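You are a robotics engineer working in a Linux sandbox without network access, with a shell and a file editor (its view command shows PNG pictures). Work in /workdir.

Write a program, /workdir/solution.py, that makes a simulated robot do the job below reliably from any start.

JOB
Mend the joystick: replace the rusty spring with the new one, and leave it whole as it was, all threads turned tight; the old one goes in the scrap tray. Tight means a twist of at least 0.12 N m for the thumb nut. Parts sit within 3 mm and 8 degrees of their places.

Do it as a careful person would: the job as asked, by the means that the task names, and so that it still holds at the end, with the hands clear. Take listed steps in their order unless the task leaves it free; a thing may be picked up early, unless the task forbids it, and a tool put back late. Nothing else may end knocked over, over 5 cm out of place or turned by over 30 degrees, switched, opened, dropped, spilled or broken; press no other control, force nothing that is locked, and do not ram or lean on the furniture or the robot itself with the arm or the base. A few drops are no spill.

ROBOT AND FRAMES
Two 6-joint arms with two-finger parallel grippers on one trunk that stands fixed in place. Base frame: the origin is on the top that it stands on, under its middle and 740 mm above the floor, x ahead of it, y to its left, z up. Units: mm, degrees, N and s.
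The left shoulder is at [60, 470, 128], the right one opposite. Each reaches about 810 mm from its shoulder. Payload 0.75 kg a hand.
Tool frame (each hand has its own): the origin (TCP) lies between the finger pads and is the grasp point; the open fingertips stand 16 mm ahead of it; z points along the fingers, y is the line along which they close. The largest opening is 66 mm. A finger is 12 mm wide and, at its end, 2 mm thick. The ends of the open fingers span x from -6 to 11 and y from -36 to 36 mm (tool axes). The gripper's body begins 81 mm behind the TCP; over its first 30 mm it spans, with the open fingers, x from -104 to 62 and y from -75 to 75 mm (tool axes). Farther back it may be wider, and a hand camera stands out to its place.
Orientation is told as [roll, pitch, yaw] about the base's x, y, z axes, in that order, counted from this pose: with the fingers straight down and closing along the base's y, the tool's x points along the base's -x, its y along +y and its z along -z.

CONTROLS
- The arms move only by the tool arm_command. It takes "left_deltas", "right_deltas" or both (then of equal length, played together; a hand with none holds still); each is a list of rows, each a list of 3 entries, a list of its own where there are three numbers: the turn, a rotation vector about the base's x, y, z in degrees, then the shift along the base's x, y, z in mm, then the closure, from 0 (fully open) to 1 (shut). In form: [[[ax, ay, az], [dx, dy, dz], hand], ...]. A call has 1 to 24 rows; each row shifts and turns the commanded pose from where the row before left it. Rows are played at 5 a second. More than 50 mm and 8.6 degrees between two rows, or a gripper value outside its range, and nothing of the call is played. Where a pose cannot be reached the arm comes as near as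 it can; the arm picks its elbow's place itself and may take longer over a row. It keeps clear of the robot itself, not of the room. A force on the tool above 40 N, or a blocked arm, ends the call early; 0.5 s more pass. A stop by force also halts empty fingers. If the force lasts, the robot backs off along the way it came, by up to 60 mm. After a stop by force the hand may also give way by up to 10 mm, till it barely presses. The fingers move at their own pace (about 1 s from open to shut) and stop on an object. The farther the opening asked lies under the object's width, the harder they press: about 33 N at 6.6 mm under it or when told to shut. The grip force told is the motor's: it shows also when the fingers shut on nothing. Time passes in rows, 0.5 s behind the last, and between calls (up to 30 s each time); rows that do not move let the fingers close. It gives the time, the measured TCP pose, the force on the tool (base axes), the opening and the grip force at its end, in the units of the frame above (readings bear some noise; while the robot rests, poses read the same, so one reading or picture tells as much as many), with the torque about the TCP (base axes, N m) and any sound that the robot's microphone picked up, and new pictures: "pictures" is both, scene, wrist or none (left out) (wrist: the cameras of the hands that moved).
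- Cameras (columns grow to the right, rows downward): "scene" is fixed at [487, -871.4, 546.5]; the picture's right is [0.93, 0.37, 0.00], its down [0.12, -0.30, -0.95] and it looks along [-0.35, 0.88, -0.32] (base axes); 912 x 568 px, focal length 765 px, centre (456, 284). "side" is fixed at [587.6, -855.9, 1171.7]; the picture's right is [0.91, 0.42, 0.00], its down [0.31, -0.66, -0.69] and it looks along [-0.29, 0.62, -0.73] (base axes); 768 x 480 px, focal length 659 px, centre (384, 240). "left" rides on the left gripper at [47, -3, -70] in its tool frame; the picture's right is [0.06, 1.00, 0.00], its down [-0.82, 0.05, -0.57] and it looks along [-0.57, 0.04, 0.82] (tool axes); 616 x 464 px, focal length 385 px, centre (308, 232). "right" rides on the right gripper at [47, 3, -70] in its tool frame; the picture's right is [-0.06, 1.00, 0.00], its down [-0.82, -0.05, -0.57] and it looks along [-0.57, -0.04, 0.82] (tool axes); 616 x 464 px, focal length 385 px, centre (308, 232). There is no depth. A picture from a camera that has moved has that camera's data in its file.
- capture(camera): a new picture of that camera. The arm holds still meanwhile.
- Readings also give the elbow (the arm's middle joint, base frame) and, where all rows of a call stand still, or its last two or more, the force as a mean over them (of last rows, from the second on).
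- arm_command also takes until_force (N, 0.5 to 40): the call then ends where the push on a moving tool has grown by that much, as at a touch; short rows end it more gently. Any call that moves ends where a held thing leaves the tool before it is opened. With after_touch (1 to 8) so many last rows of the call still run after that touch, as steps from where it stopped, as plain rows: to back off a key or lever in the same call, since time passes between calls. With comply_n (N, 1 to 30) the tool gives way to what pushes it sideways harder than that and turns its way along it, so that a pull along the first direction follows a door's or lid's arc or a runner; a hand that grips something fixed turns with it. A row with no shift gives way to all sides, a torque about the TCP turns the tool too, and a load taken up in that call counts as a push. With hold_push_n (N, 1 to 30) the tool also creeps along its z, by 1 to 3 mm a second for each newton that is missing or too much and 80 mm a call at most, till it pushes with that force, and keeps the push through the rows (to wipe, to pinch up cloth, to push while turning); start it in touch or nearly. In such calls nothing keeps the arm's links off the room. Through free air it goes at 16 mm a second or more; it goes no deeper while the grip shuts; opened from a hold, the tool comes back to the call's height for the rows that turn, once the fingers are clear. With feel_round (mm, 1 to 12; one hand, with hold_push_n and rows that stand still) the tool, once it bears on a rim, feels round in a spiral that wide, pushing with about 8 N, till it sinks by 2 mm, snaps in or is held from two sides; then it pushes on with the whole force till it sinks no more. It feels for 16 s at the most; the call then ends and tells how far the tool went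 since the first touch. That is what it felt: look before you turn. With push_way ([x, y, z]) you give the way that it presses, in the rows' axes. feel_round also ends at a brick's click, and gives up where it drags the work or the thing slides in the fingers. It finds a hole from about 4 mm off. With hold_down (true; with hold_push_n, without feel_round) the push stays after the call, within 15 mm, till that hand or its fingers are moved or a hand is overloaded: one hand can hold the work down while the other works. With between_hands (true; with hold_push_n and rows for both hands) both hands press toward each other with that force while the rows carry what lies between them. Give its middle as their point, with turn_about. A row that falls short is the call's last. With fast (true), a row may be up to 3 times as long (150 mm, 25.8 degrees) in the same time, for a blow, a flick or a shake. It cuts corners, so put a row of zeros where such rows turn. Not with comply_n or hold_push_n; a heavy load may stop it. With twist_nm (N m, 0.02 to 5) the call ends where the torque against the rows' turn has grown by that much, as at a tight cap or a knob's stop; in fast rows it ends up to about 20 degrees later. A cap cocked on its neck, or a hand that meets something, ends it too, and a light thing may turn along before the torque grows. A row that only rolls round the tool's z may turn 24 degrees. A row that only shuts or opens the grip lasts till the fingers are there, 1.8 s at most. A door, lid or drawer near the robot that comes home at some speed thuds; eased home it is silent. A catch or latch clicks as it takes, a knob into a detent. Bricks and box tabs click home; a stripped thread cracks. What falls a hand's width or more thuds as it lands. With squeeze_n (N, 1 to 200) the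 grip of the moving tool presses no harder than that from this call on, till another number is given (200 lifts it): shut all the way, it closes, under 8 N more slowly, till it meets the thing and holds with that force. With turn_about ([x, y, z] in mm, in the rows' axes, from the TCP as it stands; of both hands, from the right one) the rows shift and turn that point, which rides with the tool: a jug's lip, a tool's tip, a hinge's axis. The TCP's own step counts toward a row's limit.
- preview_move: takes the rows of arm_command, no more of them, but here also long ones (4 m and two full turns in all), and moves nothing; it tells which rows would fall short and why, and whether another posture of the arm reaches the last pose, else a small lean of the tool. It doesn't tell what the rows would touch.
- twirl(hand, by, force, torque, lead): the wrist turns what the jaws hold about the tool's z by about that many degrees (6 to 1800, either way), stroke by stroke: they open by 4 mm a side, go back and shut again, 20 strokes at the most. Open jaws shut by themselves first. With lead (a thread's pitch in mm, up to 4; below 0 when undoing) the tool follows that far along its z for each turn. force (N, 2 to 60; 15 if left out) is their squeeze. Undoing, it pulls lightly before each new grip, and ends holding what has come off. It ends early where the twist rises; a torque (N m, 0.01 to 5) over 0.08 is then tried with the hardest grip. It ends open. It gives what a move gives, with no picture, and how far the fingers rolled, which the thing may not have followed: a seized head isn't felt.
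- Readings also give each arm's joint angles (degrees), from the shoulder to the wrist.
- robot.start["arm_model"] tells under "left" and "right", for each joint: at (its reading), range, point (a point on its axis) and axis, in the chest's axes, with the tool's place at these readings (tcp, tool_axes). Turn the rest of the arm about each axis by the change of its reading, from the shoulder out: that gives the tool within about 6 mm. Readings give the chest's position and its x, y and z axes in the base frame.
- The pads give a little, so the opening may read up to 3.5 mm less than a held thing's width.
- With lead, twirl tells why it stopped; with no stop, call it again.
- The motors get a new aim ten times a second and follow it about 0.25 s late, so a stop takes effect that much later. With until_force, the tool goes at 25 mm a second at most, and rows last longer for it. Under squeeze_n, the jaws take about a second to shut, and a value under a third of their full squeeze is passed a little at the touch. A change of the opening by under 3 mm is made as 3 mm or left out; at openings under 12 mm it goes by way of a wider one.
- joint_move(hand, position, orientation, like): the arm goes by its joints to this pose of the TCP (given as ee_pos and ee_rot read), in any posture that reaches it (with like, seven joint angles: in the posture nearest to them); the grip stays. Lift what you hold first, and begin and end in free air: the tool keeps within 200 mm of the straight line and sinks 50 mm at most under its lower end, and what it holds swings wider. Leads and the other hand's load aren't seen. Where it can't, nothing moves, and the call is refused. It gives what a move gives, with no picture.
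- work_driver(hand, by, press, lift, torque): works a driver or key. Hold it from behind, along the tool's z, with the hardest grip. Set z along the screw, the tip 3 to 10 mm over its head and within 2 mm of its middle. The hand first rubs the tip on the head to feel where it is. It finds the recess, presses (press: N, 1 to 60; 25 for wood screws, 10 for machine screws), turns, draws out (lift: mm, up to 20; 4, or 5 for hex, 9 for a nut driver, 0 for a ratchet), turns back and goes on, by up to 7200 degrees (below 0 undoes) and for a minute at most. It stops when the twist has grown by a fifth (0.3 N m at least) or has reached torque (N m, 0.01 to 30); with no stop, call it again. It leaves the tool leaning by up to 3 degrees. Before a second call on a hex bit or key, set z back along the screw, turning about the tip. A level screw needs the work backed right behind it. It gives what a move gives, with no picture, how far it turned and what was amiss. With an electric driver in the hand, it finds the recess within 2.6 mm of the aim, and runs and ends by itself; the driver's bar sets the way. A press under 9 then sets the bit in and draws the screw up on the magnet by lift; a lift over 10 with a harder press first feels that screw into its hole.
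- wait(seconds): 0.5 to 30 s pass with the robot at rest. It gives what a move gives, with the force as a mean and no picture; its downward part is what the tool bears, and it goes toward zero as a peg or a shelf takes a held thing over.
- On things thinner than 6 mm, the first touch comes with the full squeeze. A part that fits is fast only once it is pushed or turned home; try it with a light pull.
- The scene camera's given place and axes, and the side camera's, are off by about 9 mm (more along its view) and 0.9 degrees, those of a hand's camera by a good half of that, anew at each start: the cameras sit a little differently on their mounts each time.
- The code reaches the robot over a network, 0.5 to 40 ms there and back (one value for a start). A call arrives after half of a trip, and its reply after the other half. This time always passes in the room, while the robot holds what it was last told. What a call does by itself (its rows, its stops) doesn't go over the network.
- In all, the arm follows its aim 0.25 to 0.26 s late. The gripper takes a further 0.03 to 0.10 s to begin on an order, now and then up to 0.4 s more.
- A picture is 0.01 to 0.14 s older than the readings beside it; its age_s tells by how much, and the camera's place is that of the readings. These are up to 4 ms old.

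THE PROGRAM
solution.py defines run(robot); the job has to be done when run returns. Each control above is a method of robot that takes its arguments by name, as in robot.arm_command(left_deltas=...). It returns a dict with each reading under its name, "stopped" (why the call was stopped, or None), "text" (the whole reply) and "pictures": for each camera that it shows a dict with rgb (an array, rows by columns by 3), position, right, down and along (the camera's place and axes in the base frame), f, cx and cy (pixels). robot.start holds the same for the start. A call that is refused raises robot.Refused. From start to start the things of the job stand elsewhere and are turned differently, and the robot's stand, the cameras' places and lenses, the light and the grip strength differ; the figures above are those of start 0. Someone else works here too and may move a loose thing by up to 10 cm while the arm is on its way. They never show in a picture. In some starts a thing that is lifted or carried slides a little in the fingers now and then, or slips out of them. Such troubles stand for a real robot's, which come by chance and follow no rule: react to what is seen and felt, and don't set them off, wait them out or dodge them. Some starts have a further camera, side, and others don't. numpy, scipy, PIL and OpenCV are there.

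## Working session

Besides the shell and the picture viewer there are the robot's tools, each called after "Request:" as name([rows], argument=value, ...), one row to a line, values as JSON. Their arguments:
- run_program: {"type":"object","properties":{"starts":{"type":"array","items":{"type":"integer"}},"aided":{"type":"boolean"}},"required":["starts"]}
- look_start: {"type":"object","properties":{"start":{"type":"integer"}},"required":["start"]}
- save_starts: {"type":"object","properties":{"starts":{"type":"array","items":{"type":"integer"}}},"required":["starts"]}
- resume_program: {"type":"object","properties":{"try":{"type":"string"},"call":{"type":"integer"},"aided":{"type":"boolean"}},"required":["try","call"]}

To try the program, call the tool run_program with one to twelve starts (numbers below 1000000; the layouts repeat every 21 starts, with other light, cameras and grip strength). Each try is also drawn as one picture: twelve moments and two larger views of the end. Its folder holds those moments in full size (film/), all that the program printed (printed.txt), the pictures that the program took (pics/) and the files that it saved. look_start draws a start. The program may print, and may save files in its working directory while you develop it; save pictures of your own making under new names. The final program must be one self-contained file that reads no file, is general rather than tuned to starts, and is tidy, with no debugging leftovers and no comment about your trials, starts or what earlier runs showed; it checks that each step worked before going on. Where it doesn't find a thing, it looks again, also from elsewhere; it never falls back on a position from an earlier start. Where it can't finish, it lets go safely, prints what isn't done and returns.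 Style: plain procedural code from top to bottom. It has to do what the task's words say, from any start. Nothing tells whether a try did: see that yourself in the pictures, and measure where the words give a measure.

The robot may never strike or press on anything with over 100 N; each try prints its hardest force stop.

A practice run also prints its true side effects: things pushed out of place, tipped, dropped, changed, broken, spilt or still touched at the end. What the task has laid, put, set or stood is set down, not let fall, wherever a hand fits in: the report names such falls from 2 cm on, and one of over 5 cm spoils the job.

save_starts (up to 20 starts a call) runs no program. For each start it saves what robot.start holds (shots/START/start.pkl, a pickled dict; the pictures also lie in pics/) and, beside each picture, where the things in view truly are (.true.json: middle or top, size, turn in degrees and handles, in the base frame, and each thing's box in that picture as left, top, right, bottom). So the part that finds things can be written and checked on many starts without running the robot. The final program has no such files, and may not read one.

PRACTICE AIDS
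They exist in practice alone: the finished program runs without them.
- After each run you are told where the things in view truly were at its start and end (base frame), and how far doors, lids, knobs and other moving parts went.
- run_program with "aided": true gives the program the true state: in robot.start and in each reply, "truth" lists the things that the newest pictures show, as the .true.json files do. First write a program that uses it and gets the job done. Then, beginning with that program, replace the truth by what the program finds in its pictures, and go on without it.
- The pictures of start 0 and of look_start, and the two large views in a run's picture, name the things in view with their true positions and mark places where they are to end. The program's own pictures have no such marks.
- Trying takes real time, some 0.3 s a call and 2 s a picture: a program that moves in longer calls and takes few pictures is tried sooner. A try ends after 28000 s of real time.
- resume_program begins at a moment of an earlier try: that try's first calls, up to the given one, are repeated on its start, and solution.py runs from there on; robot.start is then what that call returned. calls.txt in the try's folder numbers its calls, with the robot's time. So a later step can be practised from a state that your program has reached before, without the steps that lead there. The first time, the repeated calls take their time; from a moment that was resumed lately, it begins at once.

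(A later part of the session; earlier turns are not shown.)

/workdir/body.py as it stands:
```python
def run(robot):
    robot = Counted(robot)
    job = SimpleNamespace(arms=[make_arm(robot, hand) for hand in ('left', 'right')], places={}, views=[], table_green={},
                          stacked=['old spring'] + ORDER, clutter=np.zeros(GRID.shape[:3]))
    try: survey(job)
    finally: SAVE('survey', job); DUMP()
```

```bash
cd /workdir && wc -l *.py && cat mk.sh && cat core.py
```

```text
     6 body.py
    42 common.py
   474 core.py
    43 dbg.py
    31 dev.py
    63 fing.py
    55 fit2.py
    13 kin.py
    22 lay.py
    11 mont.py
     9 off.py
   184 plan.py
   118 see.py
    54 shape.py
   893 solution.py
    25 t1.py
    11 t2.py
    28 t3.py
     8 t4.py
    68 task.py
   106 vis.py
  2264 total
cat core.py plan.py see.py task.py dbg.py body.py > solution.py
import re
from types import SimpleNamespace

import cv2
import numpy as np
from scipy.ndimage import distance_transform_edt
from scipy.optimize import least_squares
from scipy.spatial.transform import Rotation

inv = np.linalg.inv
UP = np.array([0.0, 0.0, 1.0])
TOOL_DOWN = np.diag([-1.0, 1.0, -1.0])
JOINTS = [0, 1, 3, 4, 5, 6]
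DEAD_BAND = np.array([0.25, 0.35, 0.42, 0.12, 0.15, 0.3])


class Trouble(Exception):
    """The job cannot go on."""


class Slipped(Exception):
    """The held part has left the fingers."""


# ---------------------------------------------------------------- geometry

def rot(vector):
    return Rotation.from_rotvec(vector, degrees=True).as_matrix()


def rotvec(matrix):
    return Rotation.from_matrix(matrix).as_rotvec(degrees=True)


def frame(place=(0, 0, 0), axes=np.eye(3)):
    pose = np.zeros(np.broadcast_shapes(np.shape(place)[:-1], np.shape(axes)[:-2]) + (4, 4))
    pose[..., :3, :3], pose[..., :3, 3], pose[..., 3, 3] = axes, place, 1
    return pose


def upright(place, yaw=0.0):
    return frame(place, rot([0, 0, yaw]))


def carry(pose, points):
    return np.asarray(points) @ pose[:3, :3].T + pose[:3, 3]


def gap(a, b):
    turn = a[..., :3, :3] @ np.swapaxes(b[..., :3, :3], -1, -2)
    return np.concatenate([a[..., :3, 3] - b[..., :3, 3], rotvec(turn)], -1)


def nudged(pose, step):
    return frame(pose[:3, 3] + step[:3], rot(step[3:]) @ pose[:3, :3])


def raised(pose, height):
    return frame(height * UP) @ pose


def wrap(angle):
    return (angle + 180) % 360 - 180


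def bearing_of(pose):
    return np.degrees(np.arctan2(-pose[0, 1], pose[1, 1]))


def attitude(bearing, lean=0.0):
    """Tool axes of a hand that leans back toward bearing by lean, its camera on the upper side."""
    return rot([0, 0, bearing]) @ rot([0, lean, 0]) @ TOOL_DOWN


# ---------------------------------------------------------------- shapes

def slab(a, b, corner, z0, z1, top=0.0, bottom=0.0, at=(0, 0)):
    arc = np.linspace(0, np.pi / 2, 7)
    levels = [(z1 - top * (1 - np.sin(u)), top * (1 - np.cos(u))) for u in arc[::2]]
    levels += [(z0 + bottom * (1 - np.sin(u)), bottom * (1 - np.cos(u))) for u in arc[::2]]
    points = []
    for z, inset in levels:
        r = max(corner - inset, 0)
        for k, (sx, sy) in enumerate([(1, 1), (-1, 1), (-1, -1), (1, -1)]):
            points.append(np.c_[at[0] + sx * (a / 2 - inset - r) + r * np.cos(arc + k * np.pi / 2),
                                at[1] + sy * (b / 2 - inset - r) + r * np.sin(arc + k * np.pi / 2),
                                np.full(len(arc), z)])
    return np.vstack(points)


def lathe(profile, at=(0, 0)):
    t = np.linspace(0, 2 * np.pi, 48, endpoint=False)
    return np.vstack([np.c_[at[0] + r * np.cos(t), at[1] + r * np.sin(t), np.full(len(t), z)] for r, z in profile])


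def fingers(width):
    tip = [(x, y, 17.0) for x in (-2.6, 7.4) for y in (0, 1.6)]
    root = [(x, y, -34.0) for x in (-19.4, 18.5) for y in (4.3, 22.4)]
    one = np.array(tip + root) + [0, width / 2, 0]
    return [one * [1, -1, 1], one]


def head_button(x):
    points = lathe([(5.4, -24), (5.4, -26.2), (4.6, -27)])
    return points[:, [0, 2, 1]] + [x, 0, 18]


BASE = [slab(170, 150, 8.7, 0, 36, 8.3, 9), lathe([(36, 36), (33.2, 41), (26, 45.5), (16, 49), (8, 50)]),
        lathe([(11, 44)], (60, 45))] + [slab(15.2, 11.2, 1, 39.3, 39.3, at=(x, -56.4)) for x in (-16, -38, -60)]
SHOULDER, STUD = 214.5, 247.0
LEAN = 44.0


def part(seat, body, marks, lean=0.0, pad=(2, 0, 0), height=0.0, keyed=False):
    """seat: its underside's height on the stick; pad: the tool point that grips its axis at that height."""
    hull = np.vstack(body)
    return SimpleNamespace(seat=seat, body=body, shape=body + marks, hull=np.vstack([hull, hull * [1, 1, 0]]), lean=lean,
                           pad=np.array(pad, float), height=height, keyed=keyed, width=np.ptp(hull[:, 0]),
                           radius=np.hypot(*hull[:, :2].T).max(), top=hull[:, 2].max())


SPRING = part(50, [lathe([(15, 1.5), (15, 28.5), (14.5, 29.6), (13.5, 30)])], [lathe([(12.2, 28.5)])], LEAN, (2, 0, 12), 18)
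PARTS = {
    'old spring': SPRING,
    'new spring': SPRING,
    'cup': part(80, [lathe([(19, 0), (19, 9.5), (12, 16)])], [lathe([(12, 16)]), lathe([(6.8, 16)])], LEAN, (-3.7, 0, 16), 2),
    'collar': part(96, [lathe([(13.1, 16)])], [lathe([(6.8, 16)])], LEAN, (-3.7, 0, 16), 2.5),
    'rest': part(112, [slab(56, 68, 14, 0, 16, 2, 2)], [slab(9.8, 9.8, 0, 16, 16)], LEAN, (-3.7, 0, 16), 2, True),
    'grip': part(128, [slab(32, 40, 11, 0, 60, 2, 2)], [slab(9.8, 9.8, 0, 60, 60)], height=53, keyed=True),
    'head': part(188, [head_button(9), head_button(-9), slab(44, 48, 10, 0, 32, 5, 4.3)], [slab(9.8, 9.8, 0, 32, 32)],
                 height=27, keyed=True),
    'nut': part(221, [lathe([(10.4, 5), (10.4, 14.3), (9.3, 16)])], [lathe([(3.25, 16)])], pad=(0, 0, 0), height=19.5),
    'cap': part(238, [lathe([(9, 0), (9, 13), (7.7, 15), (6.4, 16)])], [], height=19),
    'tray': part(0, [slab(130, 110, 12, 22, 25)], [], keyed=True),
    'joystick': part(0, BASE, [], keyed=True),
}
ORDER = ['cup', 'collar', 'rest', 'grip', 'head', 'nut', 'cap']


def stick_shape(stacked):
    shape = BASE + [c + PARTS[name].seat * UP for name in stacked for c in PARTS[name].body]
    top = shape[-1][:, 2].max() if stacked else 50
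    if top < SHOULDER:
        shape.append(slab(8.9, 8.9, 0.5, top, SHOULDER))
    if top < STUD:
        shape.append(lathe([(3, max(top, SHOULDER)), (3, STUD - 0.7), (2.3, STUD)]))
    return shape


# ---------------------------------------------------------------- outlines in pictures

def lens(picture):
    return np.array([picture['f'], picture['cx'] - 0.5, picture['cy'] - 0.5])


def camera_pose(picture):
    u, _, v = np.linalg.svd(np.c_[picture['right'], picture['down'], picture['along']])
    return frame(picture['position'], u @ v)


def project(k, points):
    return points[..., :2] / points[..., 2:] * k[0] + k[1:]


def contrast(rgb):
    image = np.sqrt(cv2.GaussianBlur(rgb.astype(np.float32), (0, 0), 0.7) + 8) * 16
    grey = image.mean(2, keepdims=True)
    return grey + 2 * (image - grey)


def outline(k, cloud, step):
    cloud = cloud[cloud[:, 2] > 8]
    if len(cloud) < 4:
        return None
    flat = project(k, cloud)
    hull = cv2.convexHull(flat.astype(np.float32), returnPoints=False)[:, 0]
    hull = np.r_[hull, hull[0]]
    side = np.diff(flat[hull], axis=0)
    length = np.hypot(*side.T) + 1e-9
    run = np.r_[0, np.cumsum(length)]
    at = np.arange(step / 2, run[-1], step)
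    i = np.searchsorted(run, at) - 1
    part = ((at - run[i]) / length[i])[:, None]
    pixels = flat[hull[i]] + part * side[i]
    nearness = (1 - part) / cloud[hull[i], 2:] + part / cloud[hull[i + 1], 2:]
    points = np.c_[(pixels - k[1:]) / k[0], np.ones(len(at))] / nearness
    return points, pixels, np.c_[side[i, 1], -side[i, 0]] / length[i, None], flat[hull]


def paint(mask, polygon, margin):
    polygon = np.clip(polygon, -8000, 8000).round().astype(np.int32)
    cv2.fillConvexPoly(mask, polygon, 1)
    if margin:
        cv2.polylines(mask, [polygon], True, 1, 2 * margin)


def shade(view, clouds, margin=4, mask=None):
    mask = np.zeros(view.image.shape[:2], np.uint8) if mask is None else mask.copy()
    for cloud in clouds:
        shape = outline(view.k, cloud, 1e6)
        if shape:
            paint(mask, shape[3], margin)
    return mask


def contours(view, clouds, hidden, step=4):
    hidden = hidden.copy()
    rows, columns = hidden.shape
    found = [(np.zeros((0, 3)), np.zeros((0, 2)), np.zeros((0, 2)), np.zeros(0, int))]
    for index in reversed(range(len(clouds))):
        shape = outline(view.k, clouds[index], step)
        if shape is None:
            continue
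        points, pixels, normals, polygon = shape
        seen = (pixels > 4).all(1) & (pixels < [columns - 5, rows - 5]).all(1)
        at = pixels[seen].round().astype(int)
        seen[seen] = hidden[at[:, 1], at[:, 0]] == 0
        found.append((points[seen], pixels[seen], normals[seen], np.full(seen.sum(), index)))
        paint(hidden, polygon, 3)
    return [np.concatenate(x) for x in zip(*found)]


def sample(image, pixels):
    pixels = pixels.astype(np.float32)
    return cv2.remap(image, pixels[..., 0], pixels[..., 1], cv2.INTER_LINEAR, borderMode=cv2.BORDER_REPLICATE)


def edges(image, pixels, normals, reach):
    t = np.arange(-reach - 1, reach + 1.01, 0.5)
    along = np.c_[-normals[:, 1], normals[:, 0]]
    line = pixels[:, None] + t[None, :, None] * normals[:, None]
    profile = sum(sample(image, line + s * along[:, None]) for s in (-1.5, 0, 1.5)) / 3
    slope, t = np.linalg.norm(profile[:, 4:] - profile[:, :-4], axis=2) / 2, t[2:-2]
    peak = np.zeros_like(slope)
    middle = slope[:, 1:-1]
    peak[:, 1:-1] = middle * (middle >= slope[:, 2:]) * (middle > slope[:, :-2])
    j = np.clip((np.sqrt(peak) * np.exp(-0.5 * (t / reach) ** 2)).argmax(1), 1, len(t) - 2)
    i = np.arange(len(j))
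    a, b, c = slope[i, j - 1], slope[i, j], slope[i, j + 1]
    return t[j] + 0.25 * np.clip((a - c) / np.minimum(a - 2 * b + c, -1e-6), -1, 1), peak[i, j]


def edge_maps(view, hidden):
    """Edge strength for each of eight directions, blank where the picture is hidden."""
    gx, gy = (cv2.Sobel(view.image, cv2.CV_32F, *order) / 8 for order in ((1, 0), (0, 1)))
    maps = []
    for angle in np.arange(8) * np.pi / 8:
        c, n = float(np.cos(angle)), float(np.sin(angle))
        edge = np.linalg.norm(gx * c + gy * n, axis=2) - 0.5 * np.linalg.norm(gy * c - gx * n, axis=2)
        edge = cv2.dilate(np.where(hidden, 0, np.clip(edge, 0, 8)).astype(np.float32), np.ones((5, 5)))
        maps.append(cv2.GaussianBlur(edge, (0, 0), 2))
    return maps


def slide_onto(view, maps, shape, pose, reach, keep=None):
    """Shift shape in its own level, by up to reach pixels, to where its outline meets the most edges."""
    points, pixels, normals, _ = contours(view, [carry(pose, c) for c in shape], np.zeros(maps[0].shape, np.uint8))
    if keep:
        points, pixels, normals = (x[keep(carry(inv(pose), points))] for x in (points, pixels, normals))
    if len(points) < 8:
        return pose
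    size = 2 * reach + 1
    votes = np.zeros((size, size), np.float32)
    maps = [np.pad(m, reach) for m in maps]
    sectors = np.round(np.arctan2(normals[:, 1], normals[:, 0]) / np.pi * 8).astype(int) % 8
    for (x, y), sector in zip(pixels.round().astype(int), sectors):
        votes += maps[sector][y:y + size, x:x + size]
    down, right = np.array(np.unravel_index(votes.argmax(), votes.shape)) - reach
    middle, level = np.median(points, 0), pose[:3, 2]
    ray = middle + np.array([right, down, 0]) * middle[2] / view.k[0]
    return frame(ray * (middle @ level) / (ray @ level) - middle) @ pose


def track(view, shape, pose, hidden, spread, reaches, prior, keep=None):
    """Fit the outline of shape, posed in the camera's frame, to the picture's edges.

    spread: how far (mm, degrees, along and about the shape's own axes) it may lie from prior.
    """
    stiffness = np.diag(1 / np.asarray(spread, float) ** 2)
    for reach in reaches:
        points, pixels, normals, _ = contours(view, [carry(pose, c) for c in shape], hidden)
        own = carry(inv(pose), points)
        if keep:
            points, pixels, normals, own = (x[keep(own)] for x in (points, pixels, normals, own))
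        if len(points) < 8:
            return pose, 0.0
        offset, strength = edges(view.image, pixels, normals, reach)
        pull = np.c_[normals, -(normals * points[:, :2]).sum(1) / points[:, 2]] * view.k[0] / points[:, 2:]
        pull = pull @ pose[:3, :3]
        slope = np.c_[pull, np.radians(np.cross(own, pull))]
        astray = gap(inv(prior) @ pose, np.eye(4))
        step = np.zeros(6)
        for _ in range(5):
            miss = offset - slope @ step
            weight = np.clip(strength / 8, 0, 1) ** 2 / (1 + (4 * miss / reach) ** 2) ** 2
            knowledge = slope.T @ (slope * weight[:, None]) * 2 / reach + stiffness
            step = np.linalg.solve(knowledge, slope.T @ (weight * offset) * 2 / reach - stiffness @ astray)
        pose = pose @ frame(step[:3], rot(step[3:]))
    return pose, np.sum((abs(miss) < 1) & (strength > 3)) / max(len(miss), 30)


# ---------------------------------------------------------------- the arms

def chain(model, angles):
    """The tool's poses at these joint angles."""
    pose = frame(128 * UP)
    for j, angle in zip(JOINTS, np.moveaxis(angles, -1, 0)):
        axis, point = np.array(model['axis'][j]), np.array(model['point'][j])
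        turn = rot(np.multiply.outer(angle - model['at'][j], axis / np.linalg.norm(axis)))
        pose = pose @ frame(point - turn @ point, turn)
    u, _, v = np.linalg.svd(np.array(model['tool_axes']).T)
    return pose @ frame(model['tcp'], u @ v)


def posture(model, poses):
    """Joint angles for tool poses in closed form, with the elbow's and the wrist's places."""
    shoulder, elbow, wrist = (np.array(model['point'][j]) + 128 * UP for j in (1, 3, 5))
    upper, fore = np.linalg.norm(elbow - shoulder), np.linalg.norm(wrist - elbow)
    ahead = np.cross(model['axis'][1], UP)
    rise = [np.arctan2(v[2], v @ ahead) for v in (elbow - shoulder, wrist - elbow)]
    wrist = poses[..., :3, 3] - poses[..., :3, 2] * np.linalg.norm(wrist - 128 * UP - model['tcp'])
    x, y, z = np.moveaxis(wrist - shoulder, -1, 0)
    span, heading = np.sqrt(x * x + y * y + z * z), np.arctan2(y, x)
    corner = lambda a, b: np.arccos(np.clip((a * a + span * span - b * b) / (2 * a * span), -1, 1))
    first, second = np.arcsin(z / span) + corner(upper, fore), np.arcsin(z / span) - corner(fore, upper)
    toward = lambda slope: np.stack([np.cos(heading) * np.cos(slope), np.sin(heading) * np.cos(slope), np.sin(slope)], -1)
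    along, under = toward(second), toward(second - np.pi / 2)
    tool = [poses[..., :3, i] for i in range(3)]
    dot = lambda a, b: (a * b).sum(-1)
    angles = np.degrees(np.stack([
        heading, rise[0] - first, first - second - rise[0] + rise[1],
        np.arctan2(dot(tool[2], np.cross(along, under)), dot(tool[2], under)),
        np.arccos(np.clip(dot(tool[2], along), -1, 1)),
        np.arctan2(dot(along, tool[1]), -dot(along, tool[0]))], -1))
    angles[..., 1:3] += [model['at'][1], model['at'][3]]
    angles[..., [0, 3, 5]] *= np.sign(model['axis'][0][2])
    return angles, shoulder + upper * toward(first), wrist


def solve(model, poses):
    angles = posture(model, poses)[0]
    return angles + wrap(angles - posture(model, chain(model, angles))[0])


def note(arm, reply):
    arm.reply = reply
    arm.angles = np.array(reply[arm.hand + '_joint angles'])[JOINTS]
    turn = Rotation.from_euler('xyz', reply[arm.hand + '_ee_rot'], degrees=True).as_matrix()
    arm.read = frame(reply[arm.hand + '_ee_pos'], turn @ TOOL_DOWN)
    arm.width = reply[arm.hand + '_gripper_width']
    arm.force = np.array(reply[arm.hand + '_ft_force'])
    arm.pose = true_pose(arm, arm.angles, arm.read, arm.offsets)
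    LOG(arm, reply)
    return reply


def true_pose(arm, angles, read, offsets):
    return chain(arm.model, angles + offsets) @ inv(chain(arm.model, angles)) @ read


def make_arm(robot, hand):
    arm = SimpleNamespace(robot=robot, hand=hand, model=robot.start['arm_model'][hand], offsets=np.zeros(6),
                          slack=np.zeros(6), closure=0.0, sightings=[], load=None, held=None)
    note(arm, robot.start)
    arm.aim = frame(arm.read[:3, 3] + 5 * UP, TOOL_DOWN)
    arm.shoulder = np.array(arm.model['point'][1])
    arm.camera = arm.told_camera = inv(arm.read) @ camera_pose(robot.start['pictures'][hand])
    return arm


def command(arm, steps, **options):
    """Play shift-and-turn steps and keep track of the commanded pose, which no reading tells."""
    for first in range(0, len(steps), 24):
        batch = steps[first:first + 24]
        rows = [[list(map(float, s[3:])), list(map(float, s[:3])), float(arm.closure)] for s in batch]
        lead = gap(arm.aim, arm.read)
        stopped = note(arm, arm.robot.arm_command(**{arm.hand + '_deltas': rows}, **options))['stopped']
        row = re.search(r'row (\d+)', stopped or '')
        for step in batch[:int(row.group(1))] if row else batch:
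            arm.aim = nudged(arm.aim, step)
        if stopped and 'measured' in stopped:
            arm.aim = arm.read.copy()
        elif stopped and row:
            step = batch[min(int(row.group(1)), len(batch)) - 1]
            arm.aim = nudged(arm.aim, -step * (gap(arm.aim, arm.read) @ step) / (step @ step + 1e-9))
        if arm.load and arm.width < PARTS[arm.load].width - 8:
            raise Slipped
        if stopped:
            break
    return arm.reply


def line(start, end, pace=25.0):
    way = gap(end, start)
    count = int(np.ceil(max(np.linalg.norm(way[:3]) / pace, np.linalg.norm(way[3:]) / 7, 1)))
    share = np.arange(1, count + 1)[:, None] / count
    return frame(start[:3, 3] + share * way[:3], rot(share * way[3:]) @ start[:3, :3])


def sweep(model, start, end):
    """Poses on the way that turns all joints evenly."""
    poses = chain(model, np.linspace(*solve(model, np.array([start, end])), 150))
    steps = gap(poses[1:], poses[:-1])
    rows = np.cumsum(np.maximum(np.linalg.norm(steps[:, :3], axis=1) / 28, np.linalg.norm(steps[:, 3:], axis=1) / 5.5))
    return poses[1:][np.searchsorted(rows, np.linspace(0, rows[-1], int(rows[-1]) + 2)[1:] - 1e-9).clip(0, 148)]


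def follow(arm, path, rest=0, **options):
    """Take the true tool pose along a path, with the joints' friction fed forward."""
    bias = inv(chain(arm.model, arm.angles)) @ arm.read
    lead = lambda: wrap(solve(arm.model, arm.aim @ inv(bias)) - arm.angles)
    first = last = arm.angles
    sag, slack, aims = lead() - arm.slack, arm.slack, [arm.aim]
    for angles in solve(arm.model, path @ inv(bias)) - arm.offsets:
        turning = np.clip((angles - last) / 0.08, -1, 1)
        slack, last = slack + abs(turning) * (np.sign(turning) * DEAD_BAND - slack), angles
        aims.append(chain(arm.model, angles + sag + slack) @ bias)
    command(arm, list(gap(np.array(aims[1:]), np.array(aims[:-1]))) + [np.zeros(6)] * rest, **options)
    bias = inv(chain(arm.model, arm.angles)) @ arm.read
    left = np.clip(lead() - sag, -DEAD_BAND, DEAD_BAND)
    arm.slack = left + 0.5 * (slack - left) * (abs(arm.angles - first) > 0.3)
    return gap(path[-1], arm.pose)


def move(arm, target, pace=25.0, rest=0, **options):
    return follow(arm, line(arm.pose, target, pace), rest, **options)


def roll(arm, degrees, rise=0.0, pace=23.0, **options):
    """Turn the wrist alone, anticlockwise as seen from behind the hand."""
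    count = int(np.ceil(abs(degrees) / pace))
    back = -arm.aim[:3, 2]
    return command(arm, [np.r_[back * rise, back * degrees] / count] * count, fast=True, **options)


def settle(arm, target, within=1.2, tries=4, pace=25.0):
    for _ in range(tries):
        miss = move(arm, target, pace, rest=1)
        if np.linalg.norm(miss[:3] * [1, 1, 0.7]) < within and np.linalg.norm(miss[3:]) < within:
            break
    return miss


def jaws(arm, opening, **options):
    arm.closure = float(np.clip(1 - opening / 66, 0, 1))
    command(arm, [np.zeros(6)] * 2, **options)
    return arm.width


def look(arm):
    picture = arm.robot.capture(camera=arm.hand)['pictures'][arm.hand]
    view = SimpleNamespace(arm=arm, rgb=picture['rgb'], image=contrast(picture['rgb']), k=lens(picture),
                           angles=arm.angles, read=arm.read, width=arm.width)
    PIC(arm, view)
    return view


def eye(view):
    return true_pose(view.arm, view.angles, view.read, view.arm.offsets) @ view.arm.camera


def finger_shade(view):
    clouds = [np.vstack([f, f[4:] * [1.2, 1, 1] + [0, 0, -12]]) for f in fingers(view.width)]
    return shade(view, [carry(inv(view.arm.camera), c) for c in clouds], 6)


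def find_camera(view):
    """Measure the camera's place on the hand from the fingers in its picture."""
    arm, nothing = view.arm, np.zeros(view.image.shape[:2], np.uint8)
    told, shape = inv(arm.told_camera), fingers(view.width)
    near_tip = lambda own: own[:, 2] > -20
    guess = slide_onto(view, edge_maps(view, nothing), shape, told, 60, near_tip)
    tool, quality = track(view, shape, guess, nothing, [8, 8, 8, 0.1, 0.1, 0.2], (24, 20, 14, 10, 7, 5, 3, 2, 2), told, near_tip)
    return inv(tool), quality
```

```bash
cd /workdir && cat plan.py see.py
```

```text
# ---------------------------------------------------------------- room to move

LOW, HIGH = np.array([-172, -102, 25, -170, 10, -174]), np.array([172, 69, 158, 170, 126, 174])
CELL = 6.0
GRID = np.stack(np.meshgrid(np.arange(-210, 600, CELL), np.arange(-630, 630, CELL), np.arange(3, 282, CELL), indexing='ij'), -1)
HAND = np.array([(-3, y, -93, 26) for y in (-55, -18, 18, 55)] +
                [(50, 0, -84, 14), (-95, 0, -120, 32), (-55, 0, -128, 24), (-10, 0, -125, 30), (0, 0, -162, 32)], float)
FINGER = np.array([(2, 2, 12, 6), (1, 4, 0, 9), (0, 8, -18, 15), (0, 14, -42, 22), (0, 14, -66, 22)], float)
ABOVE_STUD = STUD + 28


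def block(place, radius, top, half=(0, 0), bottom=-50.0):
    """An upright box with rounded corners; with no half sizes, a cylinder."""
    return SimpleNamespace(pose=place if np.ndim(place) == 2 else frame([*place, 0]), radius=radius, half=half,
                           bottom=bottom, top=top)


def robot_blocks(job):
    blocks = [block((0, 0), 50, 60), block((-3, 0), 40, 100)]
    blocks += [block((24 - 0.32 * z, 0), 28, z + 30, bottom=z - 30) for z in range(130, 560, 60)]
    for arm in job.arms:
        x, y, _ = arm.shoulder
        blocks += [block((x, y), 108, 15), block((x, y), 75, 85), block((x, y), 55, 165), block((x - 130, y), 10, 55, (65, 45))]
    return blocks


def block_around(pose, name):
    hull = PARTS[name].hull
    half = abs(hull[:, :2]).max(0)
    radius = 8.0 if PARTS[name].keyed else half[0]
    return block(pose, radius, pose[2, 3] + PARTS[name].top, half - radius)


def thing_blocks(job, skip=()):
    blocks = []
    for name, pose in job.places.items():
        if name == 'joystick':
            blocks += [block(pose, 8, 39, (77, 67)), block(pose, 30, 48)]
            if 'stick' not in skip:
                blocks.append(block(pose, 10, 255))
                blocks += [block_around(raised(pose, PARTS[n].seat), n) for n in job.stacked]
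        elif name == 'tray':
            blocks += [block(pose @ frame([63 * s, 0, 0]), 2, 25, (0, 53)) for s in (-1, 1)]
            blocks += [block(pose @ frame([0, 53 * s, 0]), 2, 25, (63, 0)) for s in (-1, 1)]
        elif name not in skip:
            blocks.append(block_around(pose, name))
    return blocks


def beside(thing, points):
    own = abs((points[..., :2] - thing.pose[:2, 3]) @ thing.pose[:2, :2]) - thing.half
    return np.hypot(*np.moveaxis(np.maximum(own, 0), -1, 0)) - thing.radius


def distance(job, points, skip=()):
    """How far points lie from the mapped clutter, the robot's fixed parts and the known things."""
    index = np.clip(np.round((points - GRID[0, 0, 0]) / CELL).astype(int), 0, np.array(GRID.shape[:3]) - 1)
    z = points[..., 2]
    best = np.hypot(job.clutter[tuple(np.moveaxis(index, -1, 0))], np.maximum(z - GRID[0, 0, -1, 2], 0))
    for thing in robot_blocks(job) + thing_blocks(job, skip):
        above = np.maximum(np.maximum(z - thing.top, thing.bottom - z), 0)
        best = np.minimum(best, np.hypot(np.maximum(beside(thing, points), 0), above))
    return best


def hand_balls(width):
    return np.vstack([HAND] + [(FINGER + [0, width / 2, 0, 0]) * [1, side, 1, 1] for side in (-1, 1)])


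def loaded_balls(arm):
    if not arm.load:
        return hand_balls(arm.width)
    hull = PARTS[arm.load].hull
    points = np.vstack([hull[::len(hull) // 40], [[0, 0, 0], PARTS[arm.load].top * UP]])
    return np.vstack([hand_balls(arm.width), np.c_[carry(arm.held, points), np.ones(len(points))]])


def room(job, arm, poses, balls, skip=()):
    """For each tool pose, the millimetres that the arm has to spare; joint limits count in too."""
    angles, elbow, wrist = posture(arm.model, poses)
    angles = angles - arm.offsets
    spare = 20 * np.minimum(angles - LOW, HIGH - angles).min(-1)
    points = np.einsum('...ij,kj->...ki', poses[..., :3, :3], balls[:, :3]) + poses[..., None, :3, 3]
    forearm = wrist[..., None, :] + (elbow - wrist)[..., None, :] * np.linspace(0, 0.8, 6)[:, None]
    free = np.minimum(distance(job, points, skip), points[..., 2] + 40)
    return np.min([spare, (free - balls[:, 3]).min(-1), distance(job, forearm).min(-1) - 34], 0)


def route(job, arm, start, end, balls):
    """The shortest clear way up, across and down from start to end, or None."""
    spare = lambda path: room(job, arm, path, balls).min()
    wanted = min(25, spare(np.array([start, end])) - 2)
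    rises = [[h for h in (0, 30, 70, 120, 180, 240, 300) if h == 0 or pose[2, 3] + h < 420
              and spare(line(pose, raised(pose, h))) > min(wanted, 8)] for pose in (start, end)]
    best, best_spare = None, min(wanted, 6)
    for lift in (0, 80, 160):
        for up, down in sorted(((a, b) for a in rises[0] for b in rises[1]), key=sum):
            a, b = raised(start, up), raised(end, down)
            across = sweep(arm.model, a, b)
            if lift:
                middle = raised(across[len(across) // 2], lift)
                across = np.concatenate([sweep(arm.model, a, middle), sweep(arm.model, middle, b)])
            path = np.concatenate([line(start, a), across, line(b, end)])
            if spare(across) >= 25 and spare(path) >= wanted:
                return path
            if spare(path) > best_spare:
                best, best_spare = path, spare(path)
    return best


def travel(job, arm, target):
    """Go to target by a clear way; tell whether there was one."""
    balls = loaded_balls(arm)
    path = route(job, arm, arm.pose, target, balls) if room(job, arm, target, balls) > 0 else None
    if path is None:
        return False
    for piece in np.array_split(path, len(path) // 12 + 1):
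        miss = follow(arm, piece)
        if np.linalg.norm(miss[:3]) > 25 or np.linalg.norm(miss[3:]) > 10:
            raise Trouble('the %s arm was held up on its way' % arm.hand)
    move(arm, target, rest=2)
    return True


def grasp(name, bearing, lean=None):
    """The tool's pose in the part's frame."""
    part = PARTS[name]
    if lean in (None, part.lean):
        return frame(part.height * UP - attitude(bearing, part.lean) @ part.pad, attitude(bearing, part.lean))
    return frame(max(part.height, 8) * UP - attitude(bearing, lean) @ [2, 0, 12], attitude(bearing, lean))


def opening(name):
    return min(PARTS[name].width + 22, 66)


def bearings(name):
    return (90, 270) if PARTS[name].keyed else range(0, 360, 10)


def ease(arm, poses):
    """A mild liking for postures near the middle of the joints' ranges."""
    angles = posture(arm.model, poses)[0] - arm.offsets
    cramped = np.maximum(8 - np.minimum(angles - LOW, HIGH - angles), 0).sum(-1)
    return -2 * cramped - abs(angles - [0, 0, 95, 0, 75, 0]) @ [0, 0, 0.03, 0.03, 0.02, 0.008]


def ranked(job, arm, name, tools, rise, skip):
    """The tool poses that can be come down to from rise above, the roomiest first."""
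    columns = np.stack([raised(tools, h) for h in np.linspace(0, rise, 5)], 1)
    spare = room(job, arm, columns, hand_balls(opening(name)), skip).min(-1)
    return [tools[i] for i in np.argsort(-np.minimum(spare, 28) - ease(arm, tools)) if spare[i] > 3]


def stick_grasps(job, arm, name):
    seat = raised(job.places['joystick'], PARTS[name].seat)
    tools = np.array([seat @ grasp(name, b) for b in bearings(name)])
    return [inv(seat) @ tool for tool in ranked(job, arm, name, tools, ABOVE_STUD - seat[2, 3], ['stick'])]


def table_grasps(job, arm, name, holds):
    place = job.places[name]
    return [inv(place) @ tool for tool in ranked(job, arm, name, place @ np.array(holds), 60, [name])]


def parking_spots(job, arm, name, hold, keep_clear=()):
    """Poses on the table for a part held by hold, the roomiest and nearest first."""
    part, places = PARTS[name], GRID[::3, ::3, 0].reshape(-1, 3) * [1, 1, 0]
    far = np.linalg.norm(places - job.places['joystick'][:3, 3], axis=1)
    spare = distance(job, places + 3 * UP) - part.radius
    spare = np.minimum(spare, beside(block_around(job.places['tray'], 'tray'), places) - part.radius)
    for x, y, z, r in keep_clear:
        sideways = np.maximum(np.hypot(places[:, 0] - x, places[:, 1] - y) - part.radius, 0)
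        spare = np.minimum(spare, np.hypot(sideways, max(z - part.top, 0)) - r)
    good = (spare > 16) & (far < 420)
    if not good.any():
        return []
    yaws = np.arange(0, 360, 20)
    poses = frame(places[good, None], rot(yaws[:, None] * UP)).reshape(-1, 4, 4)
    spare = np.minimum(np.repeat(spare[good], len(yaws)), room(job, arm, poses @ hold, hand_balls(opening(name))))
    merit = np.minimum(spare, 30) + ease(arm, poses @ hold) - 0.015 * np.repeat(far[good], len(yaws))
    return [poses[i] for i in np.argsort(-merit) if spare[i] > 8]


# ---------------------------------------------------------------- finding things

GAZE = np.array([-0.57, 0.0, 0.82])


def match(view, shape, pose, hidden, spread, reach=0, yaws=(0,)):
    """The pose near the given one at which shape fits the picture best, and how well (0 to 1)."""
    camera = eye(view)
    maps = edge_maps(view, hidden) if reach else None
    fits = []
    for yaw in yaws:
        guess = prior = inv(camera) @ pose @ upright((0, 0, 0), yaw)
        for pixels in {reach, min(reach, 25)} - {0} if reach <= 25 else (reach, 25):
            guess = slide_onto(view, maps, shape, guess, pixels)
        fits.append(track(view, shape, guess, hidden, spread, (14, 10, 7, 5, 3, 2, 2)[2 * (len(yaws) == 1):], prior))
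    best, quality = max(fits, key=lambda fit: fit[1])
    DRAW(view, shape, best, hidden)
    return camera @ best, quality


def colour_logs(view):
    red, green, blue = np.moveaxis(np.log(cv2.GaussianBlur(view.rgb.astype(np.float32), (0, 0), 1.2) + 12), 2, 0)
    return red, green, blue


def patches(view, mask, height):
    """Where the mask's patches lie at that height, with their areas there."""
    count, labels, stats, middles = cv2.connectedComponentsWithStats(
        cv2.morphologyEx((mask & (finger_shade(view) == 0)).astype(np.uint8), cv2.MORPH_OPEN, np.ones((3, 3))))
    camera, found = eye(view), []
    for middle, area in zip(middles[1:], stats[1:, cv2.CC_STAT_AREA]):
        ray = camera[:3, :3] @ np.r_[(middle - view.k[1:]) / view.k[0], 1]
        if ray[2] < -0.3:
            depth = (height - camera[2, 3]) / ray[2]
            found.append((area * (depth / view.k[0]) ** 2 / -ray[2], (camera[:3, 3] + depth * ray) * [1, 1, 0]))
    return found


def find_by_colour(views, name, shape, tint, height, least):
    """Try shape at each large patch of its colour; the best fit as (quality, pose, view)."""
    found = [(area, place, view) for view in views for area, place in patches(view, tint(*colour_logs(view)), height)
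             if area > least and abs(place[:2]).max() < 600]
    found.sort(key=lambda f: np.linalg.norm(carry(inv(eye(f[2])), f[1])[:2]))
    best = (0.0, None, None)
    for _, place, view in found[:10]:
        pose, quality = match(view, shape, upright(place), finger_shade(view), [30, 30, 20, 4, 4, 10], 30, range(0, 360, 15))
        SAY(view.arm, 'colour', name, place, 'q %.2f' % quality, pose[:3, 3], bearing_of(pose))
        best = max(best, (quality, pose, view), key=lambda fit: fit[0])
        if quality > 0.75:
            break
    return best


def calibrate(job, arm, joystick_free):
    """Fit the joints' offsets and the camera's place so that all sightings of the joystick agree."""
    start, lift = job.places['joystick'], frame(200 * UP)
    shifted = lambda x: nudged(start, np.r_[x[6:8], 0, 0, 0, x[8]])

    def misses(x):
        camera = nudged(arm.finger_camera, x[9:])
        out = [x[:6] / 1.5, x[6:9] / (50 if joystick_free else 1),
               gap(camera @ inv(arm.finger_camera), np.eye(4)) / [1, 1, 1, 0.4, 0.4, 0.6]]
        for view, seen in arm.sightings:
            pose = true_pose(arm, view.angles, view.read, x[:6]) @ camera @ seen
            out.append(gap(pose @ lift, shifted(x) @ lift) / [0.7, 0.7, 0.7, 0.25, 0.25, 0.25])
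        return np.concatenate(out)

    fit = least_squares(misses, np.r_[arm.offsets, np.zeros(9)], loss='soft_l1', max_nfev=15)
    arm.offsets, arm.camera = fit.x[:6], nudged(arm.finger_camera, fit.x[9:])
    arm.pose = true_pose(arm, arm.angles, arm.read, arm.offsets)
    if joystick_free:
        job.places['joystick'] = shifted(fit.x)
    return fit.fun


def greenness(view):
    red, green, blue = colour_logs(view)
    return green - (red + blue) / 2


def table_mask(job, view):
    """Where the picture shows the bare table."""
    bare = (greenness(view) > 0.5 * job.table_green[view.arm.hand]) & (finger_shade(view) == 0)
    return cv2.erode(cv2.morphologyEx(bare.astype(np.uint8), cv2.MORPH_CLOSE, np.ones((3, 3))), np.ones((5, 5))) > 0


def pixels_of(view, points):
    own = carry(inv(eye(view)), points)
    at = np.round(project(view.k, np.where(own[..., 2:] > 20, own, [1e4, 0, 1]))).astype(int)
    inside = (at >= 0).all(-1) & (at < view.image.shape[1::-1]).all(-1)
    return inside, at[inside][:, 1], at[inside][:, 0]


def learn_table(job, views):
    ring = carry(job.places['joystick'], lathe([(125, 0), (145, 0)]))
    for arm in job.arms:
        values = [greenness(view)[pixels_of(view, ring)[1:]] for view in views if view.arm is arm]
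        job.table_green[arm.hand] = np.percentile(np.concatenate(values), 75) if values else 1.0


def carve(job, views):
    """Space is empty where some picture sees the bare table through it; the rest may be filled."""
    filled = np.ones(GRID.shape[:3], bool)
    for view in views:
        index = np.nonzero(filled)
        inside, rows, columns = pixels_of(view, GRID[index])
        inside[inside] = table_mask(job, view)[rows, columns]
        filled[tuple(i[inside] for i in index)] = False
    return filled


def note_clutter(job, filled):
    known = robot_blocks(job) + [block_around(pose, name) for name, pose in job.places.items()]
    for thing in known:
        filled = filled & (beside(thing, GRID[:, :, :1]) > 16)
    job.clutter = distance_transform_edt(~filled) * CELL
```

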